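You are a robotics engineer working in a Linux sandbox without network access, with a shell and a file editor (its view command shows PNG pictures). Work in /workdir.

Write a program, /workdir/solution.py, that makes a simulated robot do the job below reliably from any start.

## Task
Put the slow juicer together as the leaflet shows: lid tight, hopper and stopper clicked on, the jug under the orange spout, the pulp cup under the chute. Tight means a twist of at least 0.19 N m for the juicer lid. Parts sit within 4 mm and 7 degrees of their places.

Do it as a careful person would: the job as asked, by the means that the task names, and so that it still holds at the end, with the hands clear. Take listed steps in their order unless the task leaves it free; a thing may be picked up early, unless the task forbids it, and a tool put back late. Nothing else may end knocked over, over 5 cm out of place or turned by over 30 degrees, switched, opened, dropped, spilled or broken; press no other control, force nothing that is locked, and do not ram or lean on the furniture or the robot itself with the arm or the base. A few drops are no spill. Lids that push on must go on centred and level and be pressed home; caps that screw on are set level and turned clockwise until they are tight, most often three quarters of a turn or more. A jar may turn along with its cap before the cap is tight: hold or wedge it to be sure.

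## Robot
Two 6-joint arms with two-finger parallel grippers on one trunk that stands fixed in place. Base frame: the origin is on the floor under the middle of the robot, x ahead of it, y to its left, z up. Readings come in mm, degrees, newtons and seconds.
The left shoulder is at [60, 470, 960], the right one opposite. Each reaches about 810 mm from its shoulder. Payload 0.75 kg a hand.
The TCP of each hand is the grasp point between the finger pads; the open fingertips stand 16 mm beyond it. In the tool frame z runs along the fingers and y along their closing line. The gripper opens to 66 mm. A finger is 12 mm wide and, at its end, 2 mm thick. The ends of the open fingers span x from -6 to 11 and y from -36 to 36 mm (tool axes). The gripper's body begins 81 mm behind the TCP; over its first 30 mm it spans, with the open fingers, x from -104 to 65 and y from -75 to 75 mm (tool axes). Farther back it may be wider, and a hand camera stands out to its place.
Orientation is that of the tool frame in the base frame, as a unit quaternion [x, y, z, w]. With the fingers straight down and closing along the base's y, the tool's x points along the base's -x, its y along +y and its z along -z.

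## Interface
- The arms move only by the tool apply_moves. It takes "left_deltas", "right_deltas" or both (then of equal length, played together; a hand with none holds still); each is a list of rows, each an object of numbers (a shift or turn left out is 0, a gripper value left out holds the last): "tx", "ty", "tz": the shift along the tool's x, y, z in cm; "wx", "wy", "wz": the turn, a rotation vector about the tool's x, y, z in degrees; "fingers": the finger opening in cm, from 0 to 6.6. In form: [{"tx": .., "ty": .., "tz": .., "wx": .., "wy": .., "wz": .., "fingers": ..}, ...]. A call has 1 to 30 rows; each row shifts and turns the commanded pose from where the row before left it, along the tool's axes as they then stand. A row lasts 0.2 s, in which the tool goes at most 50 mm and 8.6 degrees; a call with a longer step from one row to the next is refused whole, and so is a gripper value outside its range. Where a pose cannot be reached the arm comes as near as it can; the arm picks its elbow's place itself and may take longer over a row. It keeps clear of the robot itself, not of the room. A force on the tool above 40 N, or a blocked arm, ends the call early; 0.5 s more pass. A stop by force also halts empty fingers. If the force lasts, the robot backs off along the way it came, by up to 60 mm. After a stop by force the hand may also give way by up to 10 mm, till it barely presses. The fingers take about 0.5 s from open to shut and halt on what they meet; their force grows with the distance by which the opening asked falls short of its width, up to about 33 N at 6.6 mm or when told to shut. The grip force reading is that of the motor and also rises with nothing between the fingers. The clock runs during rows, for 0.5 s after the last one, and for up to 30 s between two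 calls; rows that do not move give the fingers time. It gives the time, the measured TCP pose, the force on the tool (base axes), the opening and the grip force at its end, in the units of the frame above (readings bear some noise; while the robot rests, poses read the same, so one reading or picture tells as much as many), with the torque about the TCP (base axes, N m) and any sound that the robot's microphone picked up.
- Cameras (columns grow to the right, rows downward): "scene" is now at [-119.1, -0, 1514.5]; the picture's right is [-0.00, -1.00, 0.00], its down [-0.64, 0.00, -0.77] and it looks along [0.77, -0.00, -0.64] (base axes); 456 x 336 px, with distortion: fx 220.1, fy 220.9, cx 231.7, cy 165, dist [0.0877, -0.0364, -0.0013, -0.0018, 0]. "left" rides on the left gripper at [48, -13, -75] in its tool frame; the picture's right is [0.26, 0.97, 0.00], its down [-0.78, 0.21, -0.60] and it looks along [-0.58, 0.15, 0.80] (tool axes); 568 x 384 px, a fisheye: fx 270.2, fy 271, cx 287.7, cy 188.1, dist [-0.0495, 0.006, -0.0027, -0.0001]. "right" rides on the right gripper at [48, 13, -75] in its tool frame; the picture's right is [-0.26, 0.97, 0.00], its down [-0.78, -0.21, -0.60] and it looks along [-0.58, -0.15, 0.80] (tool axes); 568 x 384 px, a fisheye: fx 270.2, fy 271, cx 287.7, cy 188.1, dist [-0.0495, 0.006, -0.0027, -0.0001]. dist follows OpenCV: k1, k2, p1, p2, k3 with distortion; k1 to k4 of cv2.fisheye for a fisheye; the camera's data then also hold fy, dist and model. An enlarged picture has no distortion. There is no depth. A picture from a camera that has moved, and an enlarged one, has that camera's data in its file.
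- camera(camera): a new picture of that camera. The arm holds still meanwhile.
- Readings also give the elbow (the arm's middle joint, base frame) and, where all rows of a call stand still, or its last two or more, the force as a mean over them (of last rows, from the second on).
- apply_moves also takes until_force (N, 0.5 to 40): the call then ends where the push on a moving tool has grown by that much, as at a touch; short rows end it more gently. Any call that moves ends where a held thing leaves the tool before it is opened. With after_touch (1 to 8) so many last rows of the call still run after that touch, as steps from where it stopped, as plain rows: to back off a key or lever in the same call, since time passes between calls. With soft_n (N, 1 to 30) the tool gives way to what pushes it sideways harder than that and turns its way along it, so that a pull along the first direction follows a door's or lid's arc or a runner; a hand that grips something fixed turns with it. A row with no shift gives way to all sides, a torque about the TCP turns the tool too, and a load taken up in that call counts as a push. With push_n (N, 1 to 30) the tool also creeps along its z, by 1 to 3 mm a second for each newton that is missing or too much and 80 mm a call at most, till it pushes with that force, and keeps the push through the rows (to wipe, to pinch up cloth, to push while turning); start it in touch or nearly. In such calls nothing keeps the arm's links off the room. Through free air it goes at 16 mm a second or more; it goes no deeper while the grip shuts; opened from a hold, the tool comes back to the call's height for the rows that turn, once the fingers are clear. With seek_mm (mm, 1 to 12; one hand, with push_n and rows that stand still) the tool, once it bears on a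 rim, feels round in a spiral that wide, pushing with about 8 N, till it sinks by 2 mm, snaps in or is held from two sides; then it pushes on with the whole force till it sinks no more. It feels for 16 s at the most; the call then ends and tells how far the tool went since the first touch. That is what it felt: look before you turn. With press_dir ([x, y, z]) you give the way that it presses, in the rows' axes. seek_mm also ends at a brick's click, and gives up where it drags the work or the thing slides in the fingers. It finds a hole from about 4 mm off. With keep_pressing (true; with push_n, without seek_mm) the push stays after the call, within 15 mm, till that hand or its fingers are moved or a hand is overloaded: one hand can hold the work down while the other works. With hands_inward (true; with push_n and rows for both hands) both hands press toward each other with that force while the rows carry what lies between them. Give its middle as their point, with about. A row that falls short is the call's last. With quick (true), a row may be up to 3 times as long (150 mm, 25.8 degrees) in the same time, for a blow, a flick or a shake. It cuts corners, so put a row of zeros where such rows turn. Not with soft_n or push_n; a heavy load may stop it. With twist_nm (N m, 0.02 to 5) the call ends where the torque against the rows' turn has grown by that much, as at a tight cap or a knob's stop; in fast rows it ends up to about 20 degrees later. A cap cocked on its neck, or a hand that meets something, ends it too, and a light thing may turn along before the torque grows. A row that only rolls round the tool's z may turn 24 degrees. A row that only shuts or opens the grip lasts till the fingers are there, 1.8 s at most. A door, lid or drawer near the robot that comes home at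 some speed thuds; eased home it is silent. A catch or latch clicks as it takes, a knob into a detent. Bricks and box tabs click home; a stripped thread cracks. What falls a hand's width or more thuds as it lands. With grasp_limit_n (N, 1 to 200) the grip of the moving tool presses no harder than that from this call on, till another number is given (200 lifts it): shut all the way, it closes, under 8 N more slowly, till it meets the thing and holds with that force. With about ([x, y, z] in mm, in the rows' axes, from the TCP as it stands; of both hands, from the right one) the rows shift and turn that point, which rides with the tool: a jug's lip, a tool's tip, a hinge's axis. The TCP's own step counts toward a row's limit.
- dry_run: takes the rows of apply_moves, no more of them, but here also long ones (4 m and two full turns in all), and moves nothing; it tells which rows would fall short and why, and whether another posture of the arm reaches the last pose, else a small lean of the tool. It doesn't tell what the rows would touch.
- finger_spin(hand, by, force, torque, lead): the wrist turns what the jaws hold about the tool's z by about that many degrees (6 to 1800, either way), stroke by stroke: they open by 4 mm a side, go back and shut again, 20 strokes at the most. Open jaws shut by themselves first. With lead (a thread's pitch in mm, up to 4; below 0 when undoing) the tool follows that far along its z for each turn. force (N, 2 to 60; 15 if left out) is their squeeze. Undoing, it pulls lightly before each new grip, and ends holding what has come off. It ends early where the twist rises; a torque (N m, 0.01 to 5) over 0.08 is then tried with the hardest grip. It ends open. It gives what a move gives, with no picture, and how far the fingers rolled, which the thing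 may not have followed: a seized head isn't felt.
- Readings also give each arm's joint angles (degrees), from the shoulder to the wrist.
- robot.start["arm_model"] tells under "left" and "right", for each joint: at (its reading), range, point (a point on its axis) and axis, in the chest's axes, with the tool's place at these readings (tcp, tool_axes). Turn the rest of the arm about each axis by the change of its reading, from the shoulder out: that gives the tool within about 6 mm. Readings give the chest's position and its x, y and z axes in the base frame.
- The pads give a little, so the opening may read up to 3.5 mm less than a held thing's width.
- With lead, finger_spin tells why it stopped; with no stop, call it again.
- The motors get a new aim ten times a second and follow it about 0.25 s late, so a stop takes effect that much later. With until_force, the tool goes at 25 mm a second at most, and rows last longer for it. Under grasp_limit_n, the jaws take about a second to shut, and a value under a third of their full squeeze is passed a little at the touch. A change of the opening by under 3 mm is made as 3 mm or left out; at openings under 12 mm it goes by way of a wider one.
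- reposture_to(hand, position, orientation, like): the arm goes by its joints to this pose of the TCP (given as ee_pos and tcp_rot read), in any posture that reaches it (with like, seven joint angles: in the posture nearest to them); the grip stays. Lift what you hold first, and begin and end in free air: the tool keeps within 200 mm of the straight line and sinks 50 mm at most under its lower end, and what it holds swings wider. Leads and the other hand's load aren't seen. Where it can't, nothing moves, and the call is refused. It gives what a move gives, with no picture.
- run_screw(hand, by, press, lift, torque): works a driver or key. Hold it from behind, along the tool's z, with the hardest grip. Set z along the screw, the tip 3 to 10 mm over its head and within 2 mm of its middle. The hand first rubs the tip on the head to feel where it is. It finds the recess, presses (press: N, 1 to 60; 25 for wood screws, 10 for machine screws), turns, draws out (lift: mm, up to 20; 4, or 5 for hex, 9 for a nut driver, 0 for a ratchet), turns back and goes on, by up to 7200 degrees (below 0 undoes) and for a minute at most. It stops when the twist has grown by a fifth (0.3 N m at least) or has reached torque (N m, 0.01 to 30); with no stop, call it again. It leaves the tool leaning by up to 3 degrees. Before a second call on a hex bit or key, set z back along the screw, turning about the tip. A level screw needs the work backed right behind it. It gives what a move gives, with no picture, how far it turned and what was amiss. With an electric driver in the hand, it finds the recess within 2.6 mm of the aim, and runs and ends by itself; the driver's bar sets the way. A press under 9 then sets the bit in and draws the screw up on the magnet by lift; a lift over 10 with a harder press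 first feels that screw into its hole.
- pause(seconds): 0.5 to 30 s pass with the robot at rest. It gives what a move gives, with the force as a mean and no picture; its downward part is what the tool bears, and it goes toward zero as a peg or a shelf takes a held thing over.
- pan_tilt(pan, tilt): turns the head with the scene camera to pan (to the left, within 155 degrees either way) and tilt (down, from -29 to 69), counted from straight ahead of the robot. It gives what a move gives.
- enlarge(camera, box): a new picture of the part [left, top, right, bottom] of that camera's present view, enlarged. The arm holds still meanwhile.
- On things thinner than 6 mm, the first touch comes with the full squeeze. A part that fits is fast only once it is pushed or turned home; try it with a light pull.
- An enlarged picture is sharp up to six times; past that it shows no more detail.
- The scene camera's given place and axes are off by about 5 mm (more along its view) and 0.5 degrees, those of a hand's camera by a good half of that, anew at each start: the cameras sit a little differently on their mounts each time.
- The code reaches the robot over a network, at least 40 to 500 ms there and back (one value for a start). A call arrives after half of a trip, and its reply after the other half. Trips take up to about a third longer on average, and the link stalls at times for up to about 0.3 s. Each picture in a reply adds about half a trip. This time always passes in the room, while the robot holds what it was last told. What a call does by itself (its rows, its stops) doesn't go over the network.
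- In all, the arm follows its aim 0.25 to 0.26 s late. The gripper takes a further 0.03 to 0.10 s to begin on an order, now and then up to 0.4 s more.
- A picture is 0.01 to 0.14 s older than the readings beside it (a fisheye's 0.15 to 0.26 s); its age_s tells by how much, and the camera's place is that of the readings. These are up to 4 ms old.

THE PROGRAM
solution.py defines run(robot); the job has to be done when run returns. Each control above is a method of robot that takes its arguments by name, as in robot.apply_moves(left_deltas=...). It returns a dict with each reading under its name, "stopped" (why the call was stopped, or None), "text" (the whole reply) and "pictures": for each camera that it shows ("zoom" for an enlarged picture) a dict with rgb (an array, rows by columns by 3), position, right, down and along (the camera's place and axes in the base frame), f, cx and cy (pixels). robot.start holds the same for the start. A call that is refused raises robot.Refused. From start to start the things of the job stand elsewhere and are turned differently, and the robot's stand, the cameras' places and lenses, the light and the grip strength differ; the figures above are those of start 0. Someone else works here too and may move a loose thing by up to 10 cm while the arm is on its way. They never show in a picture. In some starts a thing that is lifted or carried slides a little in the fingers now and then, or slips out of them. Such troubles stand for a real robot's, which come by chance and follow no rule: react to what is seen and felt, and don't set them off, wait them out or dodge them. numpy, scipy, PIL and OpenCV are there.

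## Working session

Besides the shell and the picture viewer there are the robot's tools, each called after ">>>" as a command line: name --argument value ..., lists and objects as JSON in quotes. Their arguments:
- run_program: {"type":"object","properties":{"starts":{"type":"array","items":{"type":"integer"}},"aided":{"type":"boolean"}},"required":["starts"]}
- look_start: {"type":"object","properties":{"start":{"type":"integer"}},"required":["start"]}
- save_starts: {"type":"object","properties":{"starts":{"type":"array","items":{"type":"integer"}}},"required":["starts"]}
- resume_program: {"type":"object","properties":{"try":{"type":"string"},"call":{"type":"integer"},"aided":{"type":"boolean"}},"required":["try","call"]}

Start 0 reads:
t: 0.0
left_ee_pos: [309.5, 173.5, 1074.9]
left_tcp_rot: [0.0, 1.0, 0.005, -0.003]
left_wrist_force: [-0.3, 0.3, 0.0]
left_torque: [-0.04, -0.01, 0.01]
left_finger_gap: 66.0
left_finger_force: 0.1
left_joint angles: [50.0, 6.1, 0.0, 79.6, 0.0, 95.1, 49.9]
left_elbow: [119.0, 400.0, 1252.1]
right_ee_pos: [274.5, -93.5, 1117.8]
right_tcp_rot: [-0.001, 1.0, -0.005, -0.003]
right_wrist_force: [-0.7, -0.1, -0.9]
right_torque: [0.04, 0.03, 0.01]
right_finger_gap: 66.0
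right_finger_force: 0.0
right_joint angles: [60.3, 18.0, 0.0, 54.4, 0.0, 108.3, 60.2]
right_elbow: [134.1, -340.0, 1227.1]
chest position: [-0.1, 0.1, 960.0]
chest axes: [[1.0, 0.0, 0.0], [0.0, 1.0, 0.0], [0.0, 0.0, 1.0]]
head pan, tilt: [-0.1, 39.7]
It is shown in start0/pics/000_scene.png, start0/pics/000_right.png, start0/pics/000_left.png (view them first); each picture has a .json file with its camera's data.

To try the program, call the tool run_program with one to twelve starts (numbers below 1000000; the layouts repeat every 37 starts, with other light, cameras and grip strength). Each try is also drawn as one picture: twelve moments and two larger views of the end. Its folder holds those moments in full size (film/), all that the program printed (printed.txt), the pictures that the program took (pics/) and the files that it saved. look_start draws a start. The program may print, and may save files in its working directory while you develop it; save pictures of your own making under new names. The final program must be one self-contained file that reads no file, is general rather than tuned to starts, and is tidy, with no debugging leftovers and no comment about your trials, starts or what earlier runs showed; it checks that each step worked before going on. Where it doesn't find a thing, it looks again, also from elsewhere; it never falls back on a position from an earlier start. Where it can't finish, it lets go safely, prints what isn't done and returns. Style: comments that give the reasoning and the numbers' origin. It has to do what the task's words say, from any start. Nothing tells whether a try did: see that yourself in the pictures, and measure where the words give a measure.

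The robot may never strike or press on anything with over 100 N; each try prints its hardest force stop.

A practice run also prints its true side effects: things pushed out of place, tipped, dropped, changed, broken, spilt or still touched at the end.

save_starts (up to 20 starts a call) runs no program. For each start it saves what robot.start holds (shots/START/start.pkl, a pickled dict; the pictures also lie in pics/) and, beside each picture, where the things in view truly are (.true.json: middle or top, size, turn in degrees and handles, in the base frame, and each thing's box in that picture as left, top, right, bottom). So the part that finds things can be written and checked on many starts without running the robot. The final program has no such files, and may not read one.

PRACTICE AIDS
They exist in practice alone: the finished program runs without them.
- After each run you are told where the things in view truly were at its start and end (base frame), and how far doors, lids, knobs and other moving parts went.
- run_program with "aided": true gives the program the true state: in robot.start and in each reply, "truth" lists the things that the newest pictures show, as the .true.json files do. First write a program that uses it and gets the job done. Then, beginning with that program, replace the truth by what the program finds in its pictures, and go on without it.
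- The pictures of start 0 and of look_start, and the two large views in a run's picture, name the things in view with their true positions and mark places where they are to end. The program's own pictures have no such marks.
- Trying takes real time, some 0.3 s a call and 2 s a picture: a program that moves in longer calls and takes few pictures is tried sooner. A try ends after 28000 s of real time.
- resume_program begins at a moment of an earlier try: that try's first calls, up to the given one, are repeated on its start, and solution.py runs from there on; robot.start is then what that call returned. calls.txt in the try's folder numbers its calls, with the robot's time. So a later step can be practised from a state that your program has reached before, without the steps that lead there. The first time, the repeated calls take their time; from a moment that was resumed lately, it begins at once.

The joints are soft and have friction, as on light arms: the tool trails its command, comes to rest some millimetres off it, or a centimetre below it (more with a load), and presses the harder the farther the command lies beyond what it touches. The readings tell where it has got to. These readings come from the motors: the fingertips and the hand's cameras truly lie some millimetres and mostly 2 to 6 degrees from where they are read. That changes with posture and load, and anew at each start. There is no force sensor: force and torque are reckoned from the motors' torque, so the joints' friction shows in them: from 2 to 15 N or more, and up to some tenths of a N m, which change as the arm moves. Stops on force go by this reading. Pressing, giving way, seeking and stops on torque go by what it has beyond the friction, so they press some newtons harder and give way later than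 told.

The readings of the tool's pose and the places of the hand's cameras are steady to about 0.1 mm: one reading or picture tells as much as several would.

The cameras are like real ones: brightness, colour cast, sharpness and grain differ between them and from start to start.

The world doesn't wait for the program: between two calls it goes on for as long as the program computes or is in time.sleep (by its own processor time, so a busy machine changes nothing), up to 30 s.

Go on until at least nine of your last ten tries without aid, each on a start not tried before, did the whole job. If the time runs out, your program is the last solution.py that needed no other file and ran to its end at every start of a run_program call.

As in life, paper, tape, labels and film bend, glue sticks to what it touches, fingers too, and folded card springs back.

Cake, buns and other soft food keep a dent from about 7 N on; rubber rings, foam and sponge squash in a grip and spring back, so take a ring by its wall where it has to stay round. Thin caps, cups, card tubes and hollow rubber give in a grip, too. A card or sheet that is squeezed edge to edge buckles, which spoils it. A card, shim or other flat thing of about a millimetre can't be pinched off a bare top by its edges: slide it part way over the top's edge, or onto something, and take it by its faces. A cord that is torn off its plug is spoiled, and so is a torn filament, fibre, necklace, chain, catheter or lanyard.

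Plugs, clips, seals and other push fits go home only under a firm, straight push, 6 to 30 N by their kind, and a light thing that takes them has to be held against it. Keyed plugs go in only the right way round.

```bash
cd /workdir; ls -laR . | head -50; cat start0/pics/*.json; nproc; free -g; python3 -c "import cv2, scipy, numpy; print(cv2.__version__, scipy.__version__, numpy.__version__)"; pip list 2>/dev/null
```

```text
.:
total 16
drwxr-xr-x  4 agent agent 4096 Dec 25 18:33 .
drwxr-xr-x 22 root  root  4096 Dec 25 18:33 ..
drwxr-xr-x  2 agent agent 4096 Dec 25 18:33 pics
drwxr-xr-x  3 agent agent 4096 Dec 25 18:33 start0

./pics:
total 8
drwxr-xr-x 2 agent agent 4096 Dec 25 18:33 .
drwxr-xr-x 4 agent agent 4096 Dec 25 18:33 ..

./start0:
total 12
drwxr-xr-x 3 agent agent 4096 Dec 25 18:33 .
drwxr-xr-x 4 agent agent 4096 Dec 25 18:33 ..
drwxr-xr-x 2 agent agent 4096 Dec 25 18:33 pics

./start0/pics:
total 884
drwxr-xr-x 2 agent agent   4096 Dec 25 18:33 .
drwxr-xr-x 3 agent agent   4096 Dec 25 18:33 ..
-rw-r--r-- 1 agent agent    273 Jan  1  1970 000_left.json
-rw-r--r-- 1 agent agent 315291 Jan  1  1970 000_left.png
-rw-r--r-- 1 agent agent    273 Jan  1  1970 000_right.json
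-rw-r--r-- 1 agent agent 309275 Jan  1  1970 000_right.png
-rw-r--r-- 1 agent agent    274 Jan  1  1970 000_scene.json
-rw-r--r-- 1 agent agent 255462 Jan  1  1970 000_scene.png
{"position": [261.8, 160.6, 1149.4], "right": [-0.2556, 0.9667, 0.0138], "down": [0.7798, 0.1978, 0.5939], "along": [0.5714, 0.1625, -0.8043], "f": 270.2, "cx": 287.7, "cy": 188.1, "fy": 271.0, "dist": [-0.0495, 0.006, -0.0027, -0.0001], "model": "fisheye", "age_s": 0.231}{"position": [226.8, -80.6, 1193.2], "right": [0.2545, 0.967, -0.0095], "down": [0.7791, -0.1993, 0.5945], "along": [0.573, -0.1587, -0.8041], "f": 270.2, "cx": 287.7, "cy": 188.1, "fy": 271.0, "dist": [-0.0495, 0.006, -0.0027, -0.0001], "model": "fisheye", "age_s": 0.161}{"position": [-119.1, -0.0, 1514.5], "right": [-0.0009, -1.0, 0.0], "down": [-0.6386, 0.0006, -0.7695], "along": [0.7695, -0.0007, -0.6386], "f": 220.1, "cx": 231.7, "cy": 165.0, "fy": 220.9, "dist": [0.0877, -0.0364, -0.0013, -0.0018, 0], "model": "radial", "age_s": 0.022}2
               total        used        free      shared  buff/cache   available
Mem:               3           0           3           0           0           3
Swap:              0           0           0
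4.12.0 1.16.1 2.3.5
```

View /workdir/start0/pics/000_scene.png

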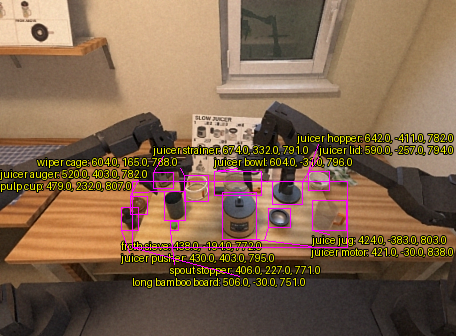

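View /workdir/start0/pics/000_right.png

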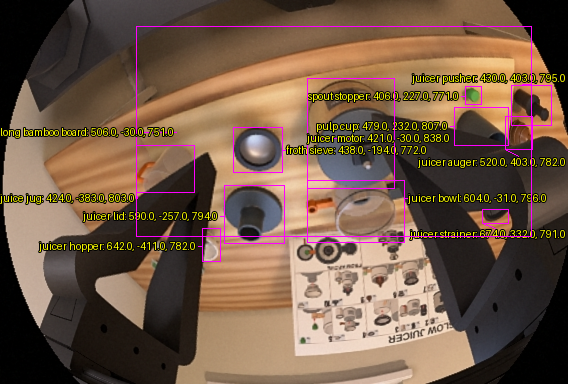

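View /workdir/start0/pics/000_left.png

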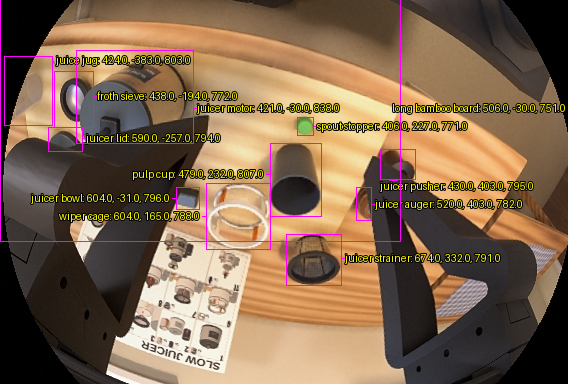

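```bash
cd /workdir; cat > solution.py <<'EOF'
import numpy as np
from PIL import Image
def run(robot):
    s=robot.start
    for k,v in s.items():
        if k!='pictures': print(k, v)
    r=robot.enlarge(camera='scene', box=[185,108,275,178])
    print(r['text'])
    r=robot.enlarge(camera='right', box=[285,225,480,365])
    r=robot.enlarge(camera='scene', box=[110,160,230,250])
    r=robot.enlarge(camera='scene', box=[200,160,290,250])
    r=robot.enlarge(camera='scene', box=[260,160,360,250])
    print({k:(v if k!='rgb' else v.shape) for k,v in r['pictures']['zoom'].items()})
EOF
```

```text
(no output)
```

>>> run_program --starts '[0]' --aided true

```text
start 0: the program ran to its end; ended at 1 s after 5 calls; force stops 0; side effects: none; picture: runs/001_start0/film.png
truly, at the start (base frame, mm): juice jug middle [424.0, -383.0, 803.0], turned -24.0 degrees; froth sieve middle [438.0, -194.0, 772.0], turned 168.0 degrees; pulp cup middle [479.0, 232.0, 807.0], turned 95.0 degrees; juicer bowl middle [604.0, -31.0, 796.0], turned -90.0 degrees; wiper cage middle [604.0, 165.0, 788.0], turned -90.0 degrees; juicer strainer middle [674.0, 332.0, 791.0], turned 53.0 degrees; juicer auger middle [520.0, 403.0, 782.0], turned -9.0 degrees; juicer pusher middle [430.0, 403.0, 795.0], turned 2.0 degrees; spout stopper middle [406.0, 227.0, 771.0], turned -106.0 degrees; juicer lid middle [590.0, -257.0, 794.0], turned -166.0 degrees; juicer hopper middle [642.0, -411.0, 782.0], turned -13.0 degrees; juicer motor middle [421.0, -30.0, 838.0], turned -90.0 degrees; long bamboo board middle [506.0, -30.0, 751.0], turned -90.0 degrees
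truly, at the end (base frame, mm): juice jug middle [424.0, -383.0, 803.0], turned -24.0 degrees; froth sieve middle [438.0, -194.0, 772.0], turned 168.0 degrees; pulp cup middle [479.0, 232.0, 807.0], turned 95.0 degrees; juicer bowl middle [604.0, -31.0, 796.0], turned -90.0 degrees; wiper cage middle [604.0, 165.0, 788.0], turned -90.0 degrees; juicer strainer middle [674.0, 332.0, 791.0], turned 53.0 degrees; juicer auger middle [520.0, 403.0, 782.0], turned -9.0 degrees; juicer pusher middle [430.0, 403.0, 795.0], turned 2.0 degrees; spout stopper middle [406.0, 227.0, 771.0], turned -106.0 degrees; juicer lid middle [590.0, -257.0, 794.0], turned -166.0 degrees; juicer hopper middle [642.0, -411.0, 782.0], turned -13.0 degrees; juicer motor middle [421.0, -30.0, 838.0], turned -90.0 degrees; long bamboo board middle [506.0, -30.0, 751.0], turned -90.0 degrees
p_z': [745.0, 846.0]}, {'name': 'spout stopper', 'centre': [406.0, 227.0, 771.0], 'size': [24.0, 24.0, 28.0], 'yaw': -106.0, 'tilt': 0, 'foot_top_z': [757.0, 785.0]}, {'name': 'juicer lid', 'centre': [590.0, -257.0, 794.0], 'size': [130.0, 130.0, 74.0], 'yaw': -166.0, 'tilt': 0, 'foot_top_z': [757.0, 831.0]}, {'name': 'juicer hopper', 'centre': [642.0, -411.0, 782.0], 'size': [94.0, 94.0, 50.0], 'yaw': -13.0, 'tilt': 0, 'foot_top_z': [757.0, 807.0]}, {'name': 'juicer motor', 'centre': [421.0, -30.0, 838.0], 'size': [136.0, 136.0, 162.0], 'yaw': -90.0, 'tilt': 0, 'foot_top_z': [757.0, 919.0]}, {'name': 'long bamboo board', 'centre': [506.0, -30.0, 751.0], 'size': [800.0, 340.0, 12.0], 'yaw': -90.0, 'tilt': 0, 'foot_top_z': [745.0, 757.0]}]
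arm_model {'left': {'at': [49.96, 6.08, 0.01, 79.6, -0.03, 95.11, 49.89], 'range': [[-175.0, 175.0], [-104.0, 70.0], [0.0, 0.0], [2.0, 178.0], [-175.0, 175.0], [-105.0, 126.0], [-175.0, 175.0]], 'point': [[60.0, 470.0, -48.0], [60.0, 470.0, 0.0], [60.0, 470.0, 0.0], [118.5, 400.3, 292.0], [246.8, 247.7, 307.1], [311.0, 171.3, 314.6], [310.1, 172.5, 209.9]], 'axis': [[0.0, 0.0, -1.0], [0.7655, 0.6434, 0.0], [0.0, 0.0, 0.0], [0.7655, 0.6434, 0.0], [-0.6416, 0.7634, -0.0753], [0.7655, 0.6434, 0.0005], [0.0084, -0.0109, 0.9999]], 'slides': [False, False, False, False, False, False, False], 'tcp': [309.4, 173.5, 114.9], 'tool_axes': [[-1.0, 0.0002, 0.0076], [0.0003, 0.9999, 0.0109], [-0.0076, 0.0109, -0.9999]]}, 'right': {'at': [60.31, 18.02, 0.0, 54.39, 0.03, 108.26, 60.2], 'range': [[-175.0, 175.0], [-104.0, 70.0], [0.0, 0.0], [2.0, 178.0], [-175.0, 175.0], [-105.0, 126.0], [-175.0, 175.0]], 'point': [[60.0, -470.0, -48.1], [60.0, -470.0, 0.0], [60.0, -470.0, 0.0], [134.0, -340.2, 266.9], [228.5, -174.6, 327.3], [275.7, -91.7, 357.5], [275.0, -92.8, 252.8]], 'axis': [[0.0, 0.0, 1.0], [-0.8687, 0.4953, 0.0], [0.0, 0.0, 0.0], [-0.8687, 0.4953, 0.0], [0.4722, 0.8281, 0.3022], [-0.8688, 0.4951, 0.0006], [-0.0063, -0.0099, -0.9999]], 'slides': [False, False, False, False, False, False, False], 'tcp': [274.5, -93.7, 157.8], 'tool_axes': [[-1.0, -0.0014, 0.0055], [-0.0014, 1.0, -0.0099], [-0.0055, -0.0099, -0.9999]]}}
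4.81 times; it has an f, cx and cy of its own
{'position': array([-119.1,   -0. , 1514.5]), 'right': array([-9.e-04, -1.e+00,  0.e+00]), 'down': array([-6.386e-01,  6.000e-04, -7.695e-01]), 'along': array([ 7.695e-01, -7.000e-04, -6.386e-01]), 'f': 828.8, 'cx': -61.4, 'cy': 18.5, 'age_s': 0.028, 'rgb': (334, 456, 3)}
```

>>> save_starts --starts '[0,1,2,3,4,5,6,7,8,9,10,11,12,13,14,15,16,17,18,19]'

```text
shots/0: start.pkl, pics/000_scene.true.json, pics/000_right.true.json, pics/000_left.true.json
shots/1: start.pkl, pics/000_scene.true.json, pics/000_right.true.json, pics/000_left.true.json
shots/2: start.pkl, pics/000_scene.true.json, pics/000_right.true.json, pics/000_left.true.json
shots/3: start.pkl, pics/000_scene.true.json, pics/000_right.true.json, pics/000_left.true.json
shots/4: start.pkl, pics/000_scene.true.json, pics/000_right.true.json, pics/000_left.true.json
shots/5: start.pkl, pics/000_scene.true.json, pics/000_right.true.json, pics/000_left.true.json
shots/6: start.pkl, pics/000_scene.true.json, pics/000_right.true.json, pics/000_left.true.json
shots/7: start.pkl, pics/000_scene.true.json, pics/000_right.true.json, pics/000_left.true.json
shots/8: start.pkl, pics/000_scene.true.json, pics/000_right.true.json, pics/000_left.true.json
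shots/9: start.pkl, pics/000_scene.true.json, pics/000_right.true.json, pics/000_left.true.json
shots/10: start.pkl, pics/000_scene.true.json, pics/000_right.true.json, pics/000_left.true.json
shots/11: start.pkl, pics/000_scene.true.json, pics/000_right.true.json, pics/000_left.true.json
shots/12: start.pkl, pics/000_scene.true.json, pics/000_right.true.json, pics/000_left.true.json
shots/13: start.pkl, pics/000_scene.true.json, pics/000_right.true.json, pics/000_left.true.json
shots/14: start.pkl, pics/000_scene.true.json, pics/000_right.true.json, pics/000_left.true.json
shots/15: start.pkl, pics/000_scene.true.json, pics/000_right.true.json, pics/000_left.true.json
shots/16: start.pkl, pics/000_scene.true.json, pics/000_right.true.json, pics/000_left.true.json
shots/17: start.pkl, pics/000_scene.true.json, pics/000_right.true.json, pics/000_left.true.json
shots/18: start.pkl, pics/000_scene.true.json, pics/000_right.true.json, pics/000_left.true.json
shots/19: start.pkl, pics/000_scene.true.json, pics/000_right.true.json, pics/000_left.true.json
```

```bash
cd /workdir; ls -R runs/001_start0 shots/0; cat runs/001_start0/printed.txt | cut -c1-3500; cat runs/001_start0/calls.txt; cat shots/0/pics/000_scene.true.json
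```

```text
runs/001_start0:
calls.txt
film
film.png
pics
printed.txt
solution.py

runs/001_start0/film:
00_0s.png
01_0s.png
02_0s.png
03_0s.png
04_0s.png
05_0s.png
06_1s.png
07_1s.png
08_1s.png
09_1s.png
10_1s.png
11_1s.png

runs/001_start0/pics:
000_left.json
000_left.png
000_right.json
000_right.png
000_scene.json
000_scene.png
001_zoom.json
001_zoom.png
002_zoom.json
002_zoom.png
003_zoom.json
003_zoom.png
004_zoom.json
004_zoom.png
005_zoom.json
005_zoom.png

shots/0:
pics
start.pkl

shots/0/pics:
000_left.json
000_left.png
000_left.true.json
000_right.json
000_right.png
000_right.true.json
000_scene.json
000_scene.png
000_scene.true.json
stopped None
text t: 0.0
left_ee_pos: [309.5, 173.5, 1074.9]
left_tcp_rot: [0.0, 1.0, 0.005, -0.003]
left_wrist_force: [-0.3, 0.3, 0.0]
left_torque: [-0.04, -0.01, 0.01]
left_finger_gap: 66.0
left_finger_force: 0.1
left_joint angles: [50.0, 6.1, 0.0, 79.6, 0.0, 95.1, 49.9]
left_elbow: [119.0, 400.0, 1252.1]
right_ee_pos: [274.5, -93.5, 1117.8]
right_tcp_rot: [-0.001, 1.0, -0.005, -0.003]
right_wrist_force: [-0.7, -0.1, -0.9]
right_torque: [0.04, 0.03, 0.01]
right_finger_gap: 66.0
right_finger_force: 0.0
right_joint angles: [60.3, 18.0, 0.0, 54.4, 0.0, 108.3, 60.2]
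right_elbow: [134.1, -340.0, 1227.1]
chest position: [-0.1, 0.1, 960.0]
chest axes: [[1.0, 0.0, 0.0], [0.0, 1.0, 0.0], [0.0, 0.0, 1.0]]
head pan, tilt: [-0.1, 39.7]
t 0.0
left_ee_pos [309.5, 173.5, 1074.9]
left_tcp_rot [0.0, 1.0, 0.005, -0.003]
left_wrist_force [-0.3, 0.3, 0.0]
left_torque [-0.04, -0.01, 0.01]
left_finger_gap 66.0
left_finger_force 0.1
left_joint angles [50.0, 6.1, 0.0, 79.6, 0.0, 95.1, 49.9]
left_elbow [119.0, 400.0, 1252.1]
right_ee_pos [274.5, -93.5, 1117.8]
right_tcp_rot [-0.001, 1.0, -0.005, -0.003]
right_wrist_force [-0.7, -0.1, -0.9]
right_torque [0.04, 0.03, 0.01]
right_finger_gap 66.0
right_finger_force 0.0
right_joint angles [60.3, 18.0, 0.0, 54.4, 0.0, 108.3, 60.2]
right_elbow [134.1, -340.0, 1227.1]
chest position [-0.1, 0.1, 960.0]
chest axes [[1.0, 0.0, 0.0], [0.0, 1.0, 0.0], [0.0, 0.0, 1.0]]
head pan, tilt [-0.1, 39.7]
truth [{'name': 'juice jug', 'centre': [424.0, -383.0, 803.0], 'size': [80.0, 112.0, 92.0], 'yaw': -24.0, 'tilt': 0, 'foot_top_z': [757.0, 849.0]}, {'name': 'froth sieve', 'centre': [438.0, -194.0, 772.0], 'size': [85.0, 85.0, 30.0], 'yaw': 168.0, 'tilt': 0, 'foot_top_z': [757.0, 787.0]}, {'name': 'pulp cup', 'centre': [479.0, 232.0, 807.0], 'size': [72.0, 72.0, 100.0], 'yaw': 95.0, 'tilt': 0, 'foot_top_z': [757.0, 857.0]}, {'name': 'juicer bowl', 'centre': [604.0, -31.0, 796.0], 'size': [220.0, 120.0, 78.0], 'yaw': -90.0, 'tilt': 0, 'foot_top_z': [757.0, 835.0]}, {'name': 'wiper cage', 'centre': [604.0, 165.0, 788.0], 'size': [110.0, 110.0, 62.0], 'yaw': -90.0, 'tilt': 0, 'foot_top_z': [757.0, 819.0]}, {'name': 'juicer strainer', 'centre': [674.0, 332.0, 791.0], 'size': [110.0, 110.0, 68.0], 'yaw': 53.0, 'tilt': 0, 'foot_top_z': [757.0, 825.0]}, {'name': 'juicer auger', 'centre': [520.0, 403.0, 782.0], 'size': [64.0, 64.0,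 75.0], 'yaw': -9.0, 'tilt': 0, 'foot_top_z': [745.0, 820.0]}, {'name': 'juicer pusher', 'centre': [430.0, 403.0, 795.0], 'size': [54.0, 54.0, 101.0], 'yaw': 2.0, 'tilt': 0, 'foot_top_z': [745.0, 846.0]}, {'name': 'spout stopper', 'centre': [406.0, 227.0, 771.0], 'size': [24.0, 24.0, 28.0], 'yaw': -106.0, 'tilt': 0, 'foot_top_z': [757.0, 785.0]}, {'name': 'juicer lid', 'centre': [590.0, -257.0, 794.0], 'size': [130.0, 130.0, 74.0], 'yaw': -166.0, 'tilt': 0, 'foot_top_z': [757.0, 831.0]}, {'name': 'juicer hopper', 'centre': [642.0, -411.0, 782.0], 'size': [94.0, 94.0, 50.0], 'yaw': -13.0, 'tilt': 0, 'foot_top_z': [757.0, 807.0]}, {'name': 'juicer motor', 'centre': [421.0, -30.0, 838.0], 'size': [136.0, 136.0, 162.0], 'yaw': -90.0, 'tilt': 0, 'foot_top_z': [757.0, 919.0]}, {'name': 'long bamboo board', 'centre': [506.0, -30.0, 751.0], 'size': [800.0, 340.0, 12.0], 'yaw': -90.0, 'tilt': 0, 'foot_top_z': [745.0, 757.0]}]
arm_model {'left': {'at': [49.96, 6.08, 0.01, 79.6, -0.03, 95.11, 49.89], 'range': [[-175.0, 175.0], [-104.0, 70.0], [0.0, 0.0], [2.0, 178.0], [-175.0, 175.0], [-105.0, 126.0], [-175.0, 175.0]], 'point': [[60.0, 470.0, -48.0], [60.0, 470.0, 0.0], [60.0, 470.0, 0.0], [118.5, 400.3, 292.0], [246.8, 247.7, 307.1], [311.0, 171.3, 314.6], [310.1, 172.5, 209.9]], 'axis': [[0.0, 0.0, -1.0], [0.7655, 0.6434, 0.0], [0.0, 0.0, 0.0], [0.7655, 0.6434, 0.0], [-0.6416, 0.7634, -0.0753], [0.7655, 0.6434, 0.0005], [0.0084, -0.0109, 0.9999]], 'slides': [False, False, False, False, False, False, False], 'tcp': [309.4, 173.5, 114.9], 'tool_axes': [[-1.0, 0.0002, 0.0076], [0.0003, 0.9999, 0.0109], [-0.0076, 0.0109, -0.9999]]}, 'right': {'at': [60.31, 18.02, 0.0, 54.39, 0.03, 108.26, 60.2], 'range': [[-175.0, 175.0], [-104.0, 70.0], [0.0, 0.0], [2.0, 178.0], [-175.0, 175.0], [-105.0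, 126.0], [-175.0, 175.0]], 'point': [[60.0, -470.0, -48.1], [60.0, -470.0, 0.0], [60.0, -470.0, 0.0], [134.0, -340.2, 266.9], [228.5, -174.6, 327.3], [275.7, -91.7, 357.5], [275.0, -92.8, 252.8]], 'axis': [[0.0, 0.0, 1.0], [-0.8687, 0.4953, 0.0], [0.0, 0.0, 0.0], [-0.8687, 0.4953, 0.0], [0.4722, 0.8281, 0.3022], [-0.8688, 0.4951, 0.0006], [-0.0063, -0.0099, -0.9999]], 'slides': [False, False, False, False, False, False, False], 'tcp': [274.5, -93.7, 157.8], 'tool_axes': [[-1.0, -0.0014, 0.0055], [-0.0014, 1.0, -0.0099], [-0.0055, -0.0099, -0.9999]]}}
4.81 times; it has an f, cx and cy of its own
{'position': array([-119.1,   -0. , 1514.5]), 'right': array([-9.e-04, -1.e+00,  0.e+00]), 'down': array([-6.386e-01,  6.000e-04, -7.695e-01]), 'along': array([ 7.695e-01, -7.000e-04, -6.386e-01]), 'f': 828.8, 'cx': -61.4, 'cy': 18.5, 'age_s': 0.028, 'rgb': (334, 456, 3)}
1 0.1 s enlarge
2 0.2 s enlarge
3 0.4 s enlarge
4 0.5 s enlarge
5 0.7 s enlarge
{"time_s": 0.0, "things": [{"name": "juice jug", "centre": [424.0, -383.0, 803.0], "size": [80.0, 112.0, 92.0], "yaw": -24.0, "tilt": 0, "foot_top_z": [757.0, 849.0], "box": [312, 200, 346, 230]}, {"name": "froth sieve", "centre": [438.0, -194.0, 772.0], "size": [85.0, 85.0, 30.0], "yaw": 168.0, "tilt": 0, "foot_top_z": [757.0, 787.0], "box": [268, 208, 290, 227]}, {"name": "pulp cup", "centre": [479.0, 232.0, 807.0], "size": [72.0, 72.0, 100.0], "yaw": 95.0, "tilt": 0, "foot_top_z": [757.0, 857.0], "box": [164, 191, 185, 220]}, {"name": "juicer bowl", "centre": [604.0, -31.0, 796.0], "size": [220.0, 120.0, 78.0], "yaw": -90.0, "tilt": 0, "foot_top_z": [757.0, 835.0], "box": [214, 171, 261, 195]}, {"name": "wiper cage", "centre": [604.0, 165.0, 788.0], "size": [110.0, 110.0, 62.0], "yaw": -90.0, "tilt": 0, "foot_top_z": [757.0, 819.0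], "box": [184, 175, 208, 201]}, {"name": "juicer strainer", "centre": [674.0, 332.0, 791.0], "size": [110.0, 110.0, 68.0], "yaw": 53.0, "tilt": 0, "foot_top_z": [757.0, 825.0], "box": [153, 172, 173, 188]}, {"name": "juicer auger", "centre": [520.0, 403.0, 782.0], "size": [64.0, 64.0, 75.0], "yaw": -9.0, "tilt": 0, "foot_top_z": [745.0, 820.0], "box": [130, 196, 147, 214]}, {"name": "juicer pusher", "centre": [430.0, 403.0, 795.0], "size": [54.0, 54.0, 101.0], "yaw": 2.0, "tilt": 0, "foot_top_z": [745.0, 846.0], "box": [121, 207, 138, 230]}, {"name": "spout stopper", "centre": [406.0, 227.0, 771.0], "size": [24.0, 24.0, 28.0], "yaw": -106.0, "tilt": 0, "foot_top_z": [757.0, 785.0], "box": [170, 221, 178, 230]}, {"name": "juicer lid", "centre": [590.0, -257.0, 794.0], "size": [130.0, 130.0, 74.0], "yaw": -166.0, "tilt": 0, "foot_top_z": [757.0, 831.0], "box": [272, 181, 302, 204]}, {"name": "juicer hopper", "centre": [642.0, -411.0, 782.0], "size": [94.0, 94.0, 50.0], "yaw": -13.0, "tilt": 0, "foot_top_z": [757.0, 807.0], "box": [308, 171, 329, 190]}, {"name": "juicer motor", "centre": [421.0, -30.0, 838.0], "size": [136.0, 136.0, 162.0], "yaw": -90.0, "tilt": 0, "foot_top_z": [757.0, 919.0], "box": [222, 192, 256, 239]}, {"name": "long bamboo board", "centre": [506.0, -30.0, 751.0], "size": [800.0, 340.0, 12.0], "yaw": -90.0, "tilt": 0, "foot_top_z": [745.0, 757.0], "box": [132, 181, 347, 247]}]}
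```

View /workdir/runs/001_start0/film.png

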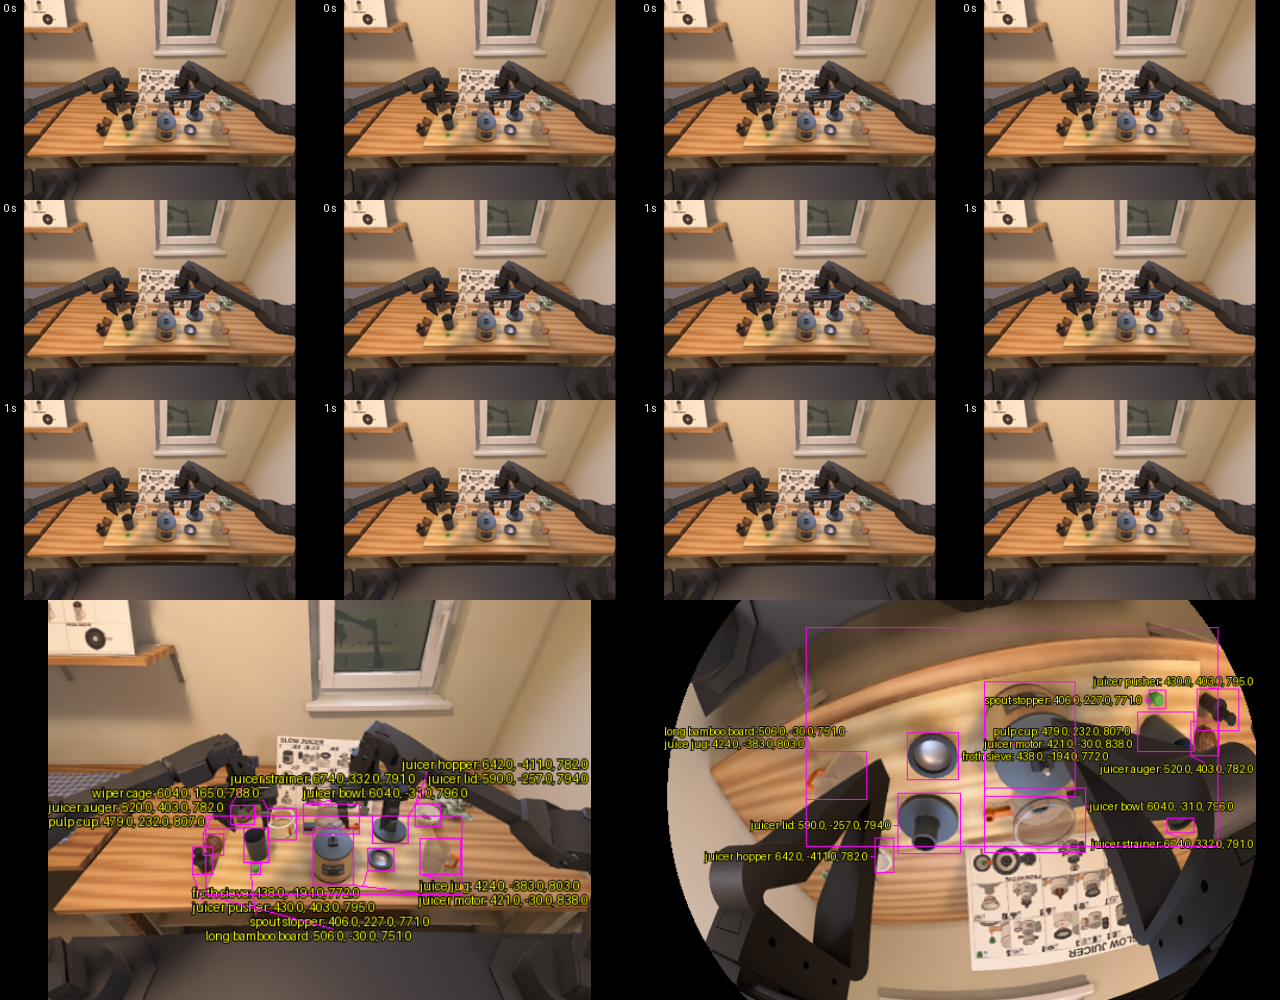

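```bash
cd /workdir; mkdir -p tmp; cat > mont.py <<'EOF'
import sys, cv2, numpy as np
def mont(files, out, cols=2, scale=1.0, rot=False):
    ims=[cv2.imread(f) if isinstance(f,str) else f for f in files]
    ims=[cv2.resize(i,None,fx=scale,fy=scale,interpolation=cv2.INTER_CUBIC if scale>1 else cv2.INTER_AREA) for i in ims]
    if rot: ims=[i[::-1,::-1].copy() for i in ims]
    for i,f in zip(ims,files):
        if isinstance(f,str): cv2.putText(i,f.split('/')[-1][:-4],(3,12),0,0.45,(0,255,255),1)
    h=max(i.shape[0] for i in ims); w=max(i.shape[1] for i in ims)
    rows=(len(ims)+cols-1)//cols
    M=np.zeros((rows*h,cols*w,3),np.uint8)
    for k,i in enumerate(ims):
        M[k//cols*h:k//cols*h+i.shape[0],k%cols*w:k%cols*w+i.shape[1]]=i
    cv2.imwrite(out,M)
if __name__=='__main__':
    mont(sys.argv[4:],sys.argv[1],int(sys.argv[2]),float(sys.argv[3]))
EOF
python3 mont.py tmp/a.png 2 1.6 runs/001_start0/pics/00[1345]_zoom.png; python3 -c "
from mont import *
mont(['runs/001_start0/pics/002_zoom.png'],'tmp/b.png',1,2,True)"
```

```text
(no output)
```

View /workdir/tmp/a.png

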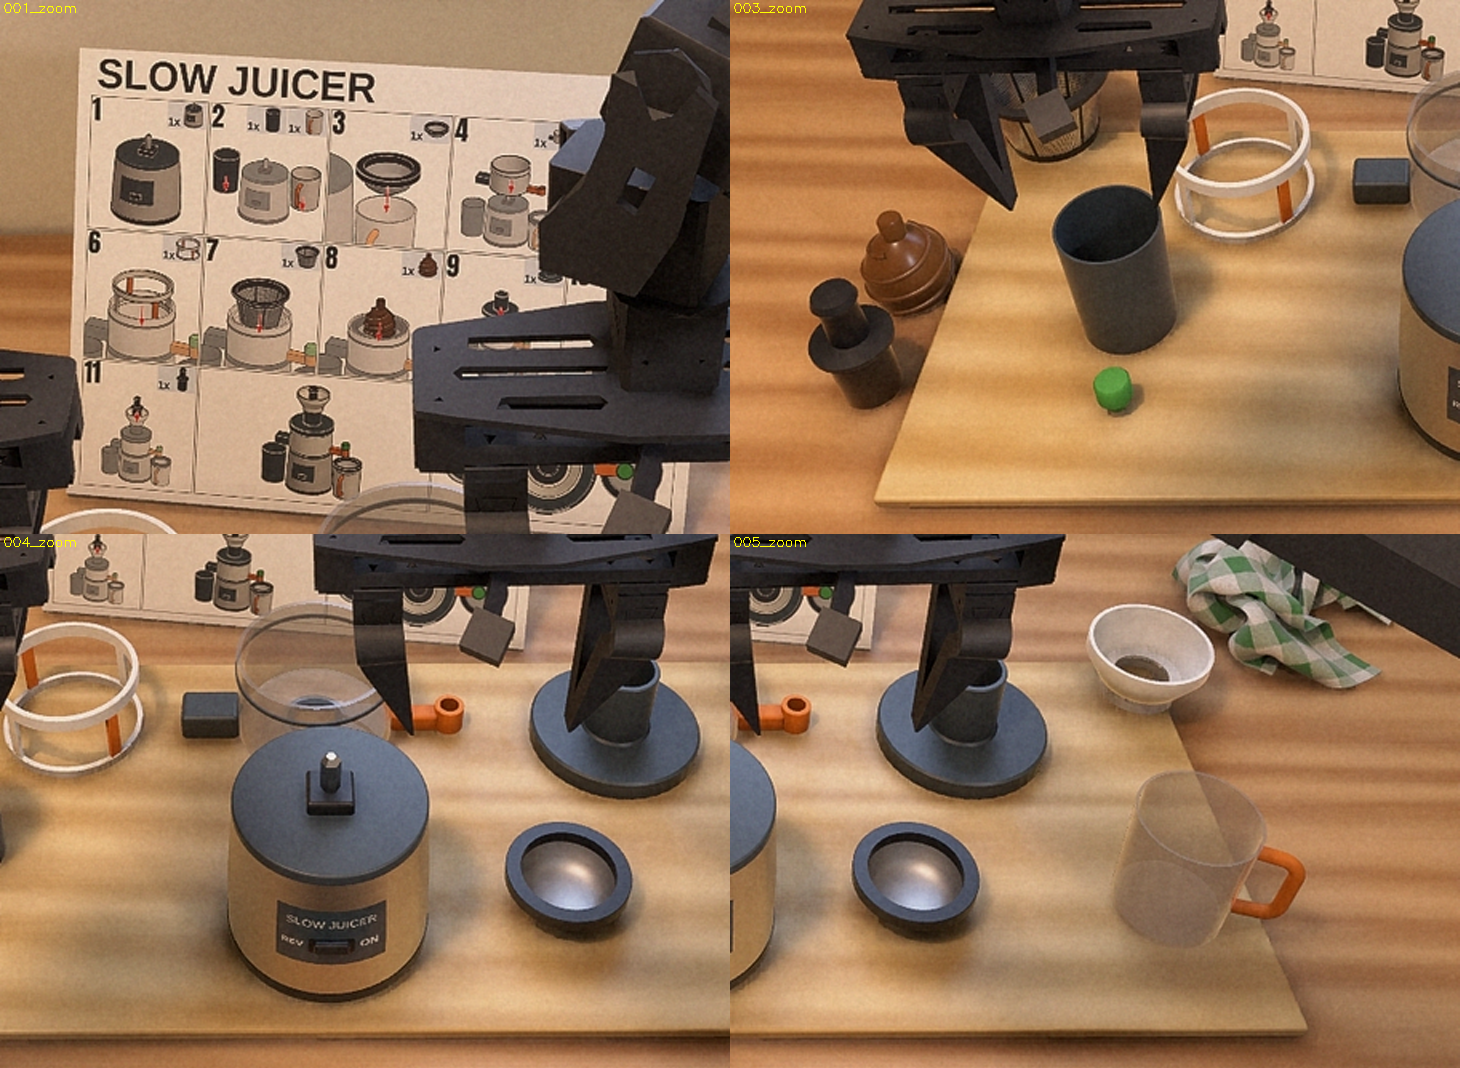

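View /workdir/tmp/b.png

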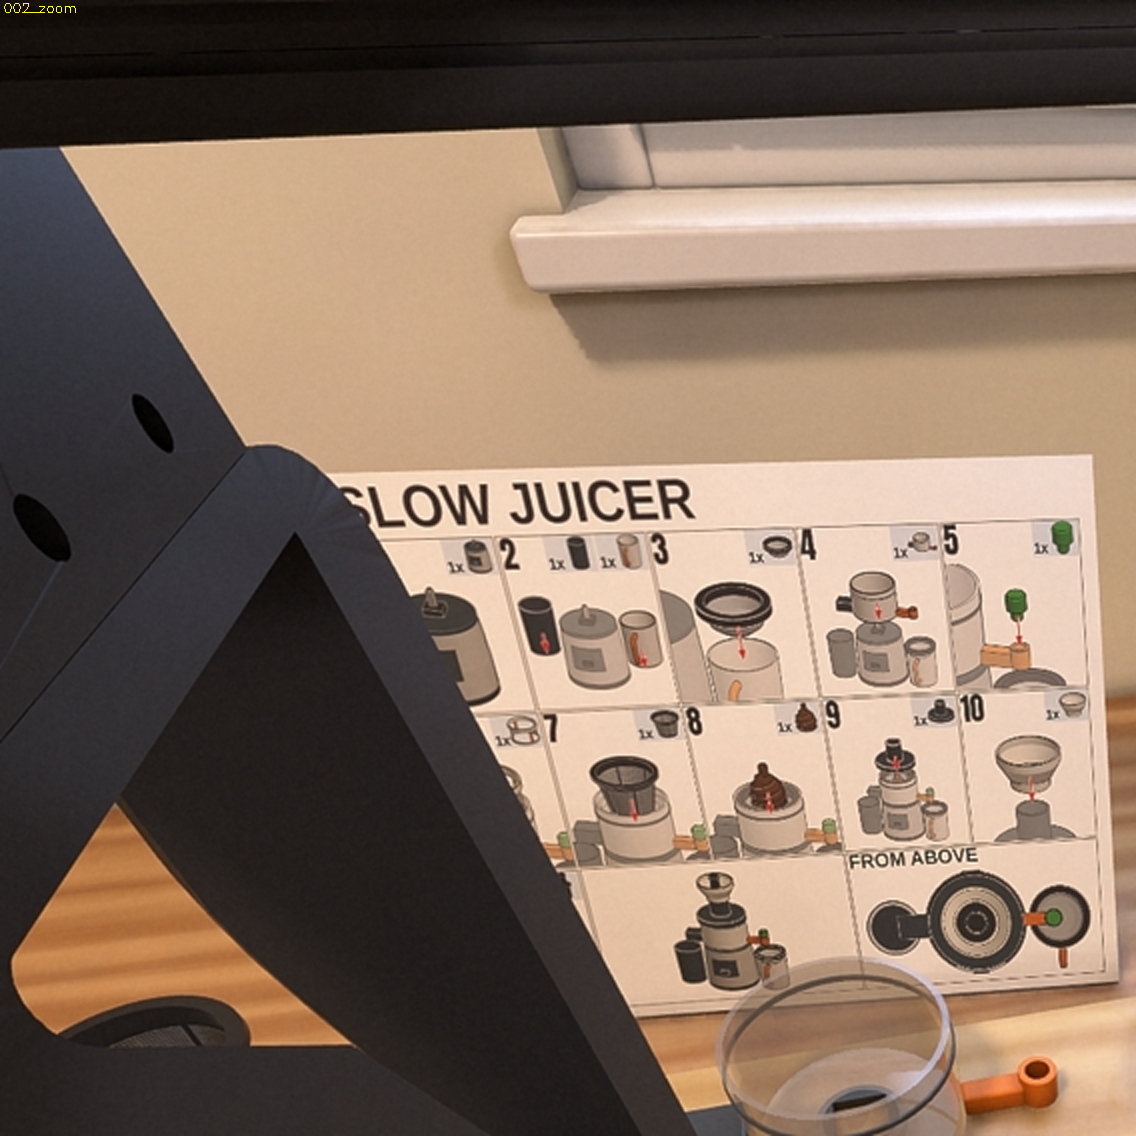

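```bash
cd /workdir; python3 - <<'EOF'
import json,glob,pickle
names=None
for s in range(20):
    T={}
    for c in ['scene','left','right']:
        for t in json.load(open(f'shots/{s}/pics/000_{c}.true.json'))['things']: T[t['name']]=t
    d=pickle.load(open(f'shots/{s}/start.pkl','rb'))
    print(s, d['chest position'], d['head pan, tilt'], d['left_ee_pos'], d['right_ee_pos'], d['pictures']['scene']['position'], d['pictures']['scene']['f'], d['pictures']['left']['f'])
    print('   ', '; '.join(f"{n.split()[-1]} {int(t['centre'][0])},{int(t['centre'][1])},{int(t['foot_top_z'][0])} y{int(t['yaw'])}" + (f" tilt{t['tilt']}" if t['tilt'] else '') for n,t in sorted(T.items(), key=lambda x:x[0].split()[-1])))
    print('   ', '; '.join(f"{n.split()[-1]} {[int(x) for x in t['size']]}" for n,t in sorted(T.items(), key=lambda x:x[0].split()[-1])))
EOF
python3 mont.py tmp/a.png 4 1 shots/{0,1,2,3,4,5,6,7,8,9,10,11,12,13,14,15,16,17,18,19}/pics/000_scene.png
```

```text
0 [-0.1, 0.1, 960.0] [-0.1, 39.7] [309.5, 173.5, 1074.9] [274.5, -93.5, 1117.8] [-119.1   -0.  1514.5] 220.1 270.2
    auger 520,403,745 y-9; board 506,-30,745 y-90; bowl 604,-31,757 y-90; cage 604,165,757 y-90; cup 479,232,757 y95; hopper 642,-411,757 y-13; jug 424,-383,757 y-24; lid 590,-257,757 y-166; motor 421,-30,757 y-90; pusher 430,403,745 y2; sieve 438,-194,757 y168; stopper 406,227,757 y-106; strainer 674,332,757 y53
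    auger [64, 64, 75]; board [800, 340, 12]; bowl [220, 120, 78]; cage [110, 110, 62]; cup [72, 72, 100]; hopper [94, 94, 50]; jug [80, 112, 92]; lid [130, 130, 74]; motor [136, 136, 162]; pusher [54, 54, 101]; sieve [85, 85, 30]; stopper [24, 24, 28]; strainer [110, 110, 68]
1 [-0.0, 0.0, 960.2] [-1.7, 51.3] [383.4, 362.0, 1076.2] [396.2, -470.4, 1036.5] [-129.    -2.4 1497.6] 182.1 270.2
    auger 486,490,757 y32; board 506,120,745 y-90; bowl 604,119,757 y-90; cage 604,315,757 y-90; cup 391,450,757 y-90; hopper 569,-258,757 y144; jug 420,-268,757 y-113; lid 604,-95,757 y-90; motor 421,120,757 y-90; pusher 402,366,757 y73; sieve 424,-51,757 y87; stopper 376,533,745 y28; strainer 604,455,757 y-90
    auger [64, 64, 75]; board [800, 340, 12]; bowl [220, 120, 78]; cage [110, 110, 62]; cup [72, 72, 100]; hopper [94, 94, 50]; jug [80, 112, 92]; lid [130, 130, 74]; motor [136, 136, 162]; pusher [54, 54, 101]; sieve [85, 85, 30]; stopper [24, 24, 28]; strainer [110, 110, 68]
2 [-0.0, 0.1, 960.0] [-9.7, 45.1] [266.2, 115.6, 1075.2] [310.5, -171.1, 1075.9] [-124.4  -14.1 1506.4] 189.9 270.2
    auger 526,142,757 y-90; board 556,-80,745 y-90; bowl 654,-81,757 y-90; cage 668,109,757 y-95; cup 393,314,757 y-33; hopper 665,-460,757 y17; jug 401,-458,757 y-47; lid 633,-282,757 y-90; motor 471,-80,757 y-90; pusher 428,142,757 y-90; sieve 455,-255,757 y-171; stopper 500,342,743 y-4 tilt90; strainer 646,307,757 y71
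    auger [64, 64, 75]; board [800, 340, 12]; bowl [220, 120, 78]; cage [110, 110, 62]; cup [72, 72, 100]; hopper [94, 94, 50]; jug [80, 112, 92]; lid [130, 130, 74]; motor [136, 136, 162]; pusher [54, 54, 101]; sieve [85, 85, 30]; stopper [24, 24, 28]; strainer [110, 110, 68]
3 [0.2, -0.1, 960.0] [3.4, 48.3] [311.5, 169.8, 1109.0] [285.0, -54.3, 1074.7] [-126.2    4.8 1501.8] 196.3 270.2
    auger 426,242,757 y-90; board 456,20,745 y-90; bowl 554,19,757 y-90; cage 554,215,757 y-90; cup 337,392,757 y170; hopper 570,-359,757 y-3; jug 366,-404,736 y-62 tilt17; lid 530,-190,757 y-99; motor 371,20,757 y-90; pusher 328,242,757 y-90; sieve 329,-175,757 y-13; stopper 560,309,757 y102; strainer 566,400,757 y11
    auger [64, 64, 75]; board [800, 340, 12]; bowl [220, 120, 78]; cage [110, 110, 62]; cup [72, 72, 100]; hopper [94, 94, 50]; jug [80, 112, 92]; lid [130, 130, 74]; motor [136, 136, 162]; pusher [54, 54, 101]; sieve [85, 85, 30]; stopper [24, 24, 28]; strainer [110, 110, 68]
4 [-0.1, -0.1, 960.0] [2.8, 49.0] [309.1, 173.7, 1098.4] [280.0, -73.8, 1074.8] [-126.9    3.8 1500.9] 203.0 270.2
    auger 520,402,745 y-85; board 556,-30,745 y-90; bowl 654,-31,757 y-90; cage 654,165,757 y-90; cup 365,309,741 y70 tilt18; hopper 572,-391,757 y-149; jug 448,-361,757 y0; lid 654,-245,757 y-90; motor 471,-30,757 y-90; pusher 425,213,757 y141; sieve 479,-241,757 y-11; stopper 522,203,757 y-112; strainer 721,365,737 y-117 tilt14
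    auger [64, 64, 75]; board [800, 340, 12]; bowl [220, 120, 78]; cage [110, 110, 62]; cup [72, 72, 100]; hopper [94, 94, 50]; jug [80, 112, 92]; lid [130, 130, 74]; motor [136, 136, 162]; pusher [54, 54, 101]; sieve [85, 85, 30]; stopper [24, 24, 28]; strainer [110, 110, 68]
5 [0.1, -0.1, 959.9] [1.1, 55.0] [275.4, 222.5, 1141.8] [284.3, -57.7, 1074.3] [-1.3290e+02  1.3000e+00  1.4927e+03] 216.5 270.2
    auger 543,305,757 y-178; board 556,70,745 y-90; bowl 654,69,757 y-90; cage 654,265,757 y-90; cup 538,409,757 y167; hopper 602,-372,745 y130; jug 455,-301,757 y125; lid 654,-145,757 y-90; motor 471,70,757 y-90; pusher 416,403,757 y-87; sieve 401,-101,757 y-133; stopper 425,482,745 y-159; strainer 676,445,757 y35
    auger [64, 64, 75]; board [800, 340, 12]; bowl [220, 120, 78]; cage [110, 110, 62]; cup [72, 72, 100]; hopper [94, 94, 50]; jug [80, 112, 92]; lid [130, 130, 74]; motor [136, 136, 162]; pusher [54, 54, 101]; sieve [85, 85, 30]; stopper [24, 24, 28]; strainer [110, 110, 68]
6 [-0.0, -0.0, 960.1] [9.9, 45.0] [300.7, 291.9, 1169.8] [395.8, -469.2, 1036.4] [-124.4   14.5 1506.6] 189.0 270.2Traceback (most recent call last):
  File "<stdin>", line 9, in <module>
  File "<stdin>", line 9, in <genexpr>
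KeyError: 'foot_top_z'
```

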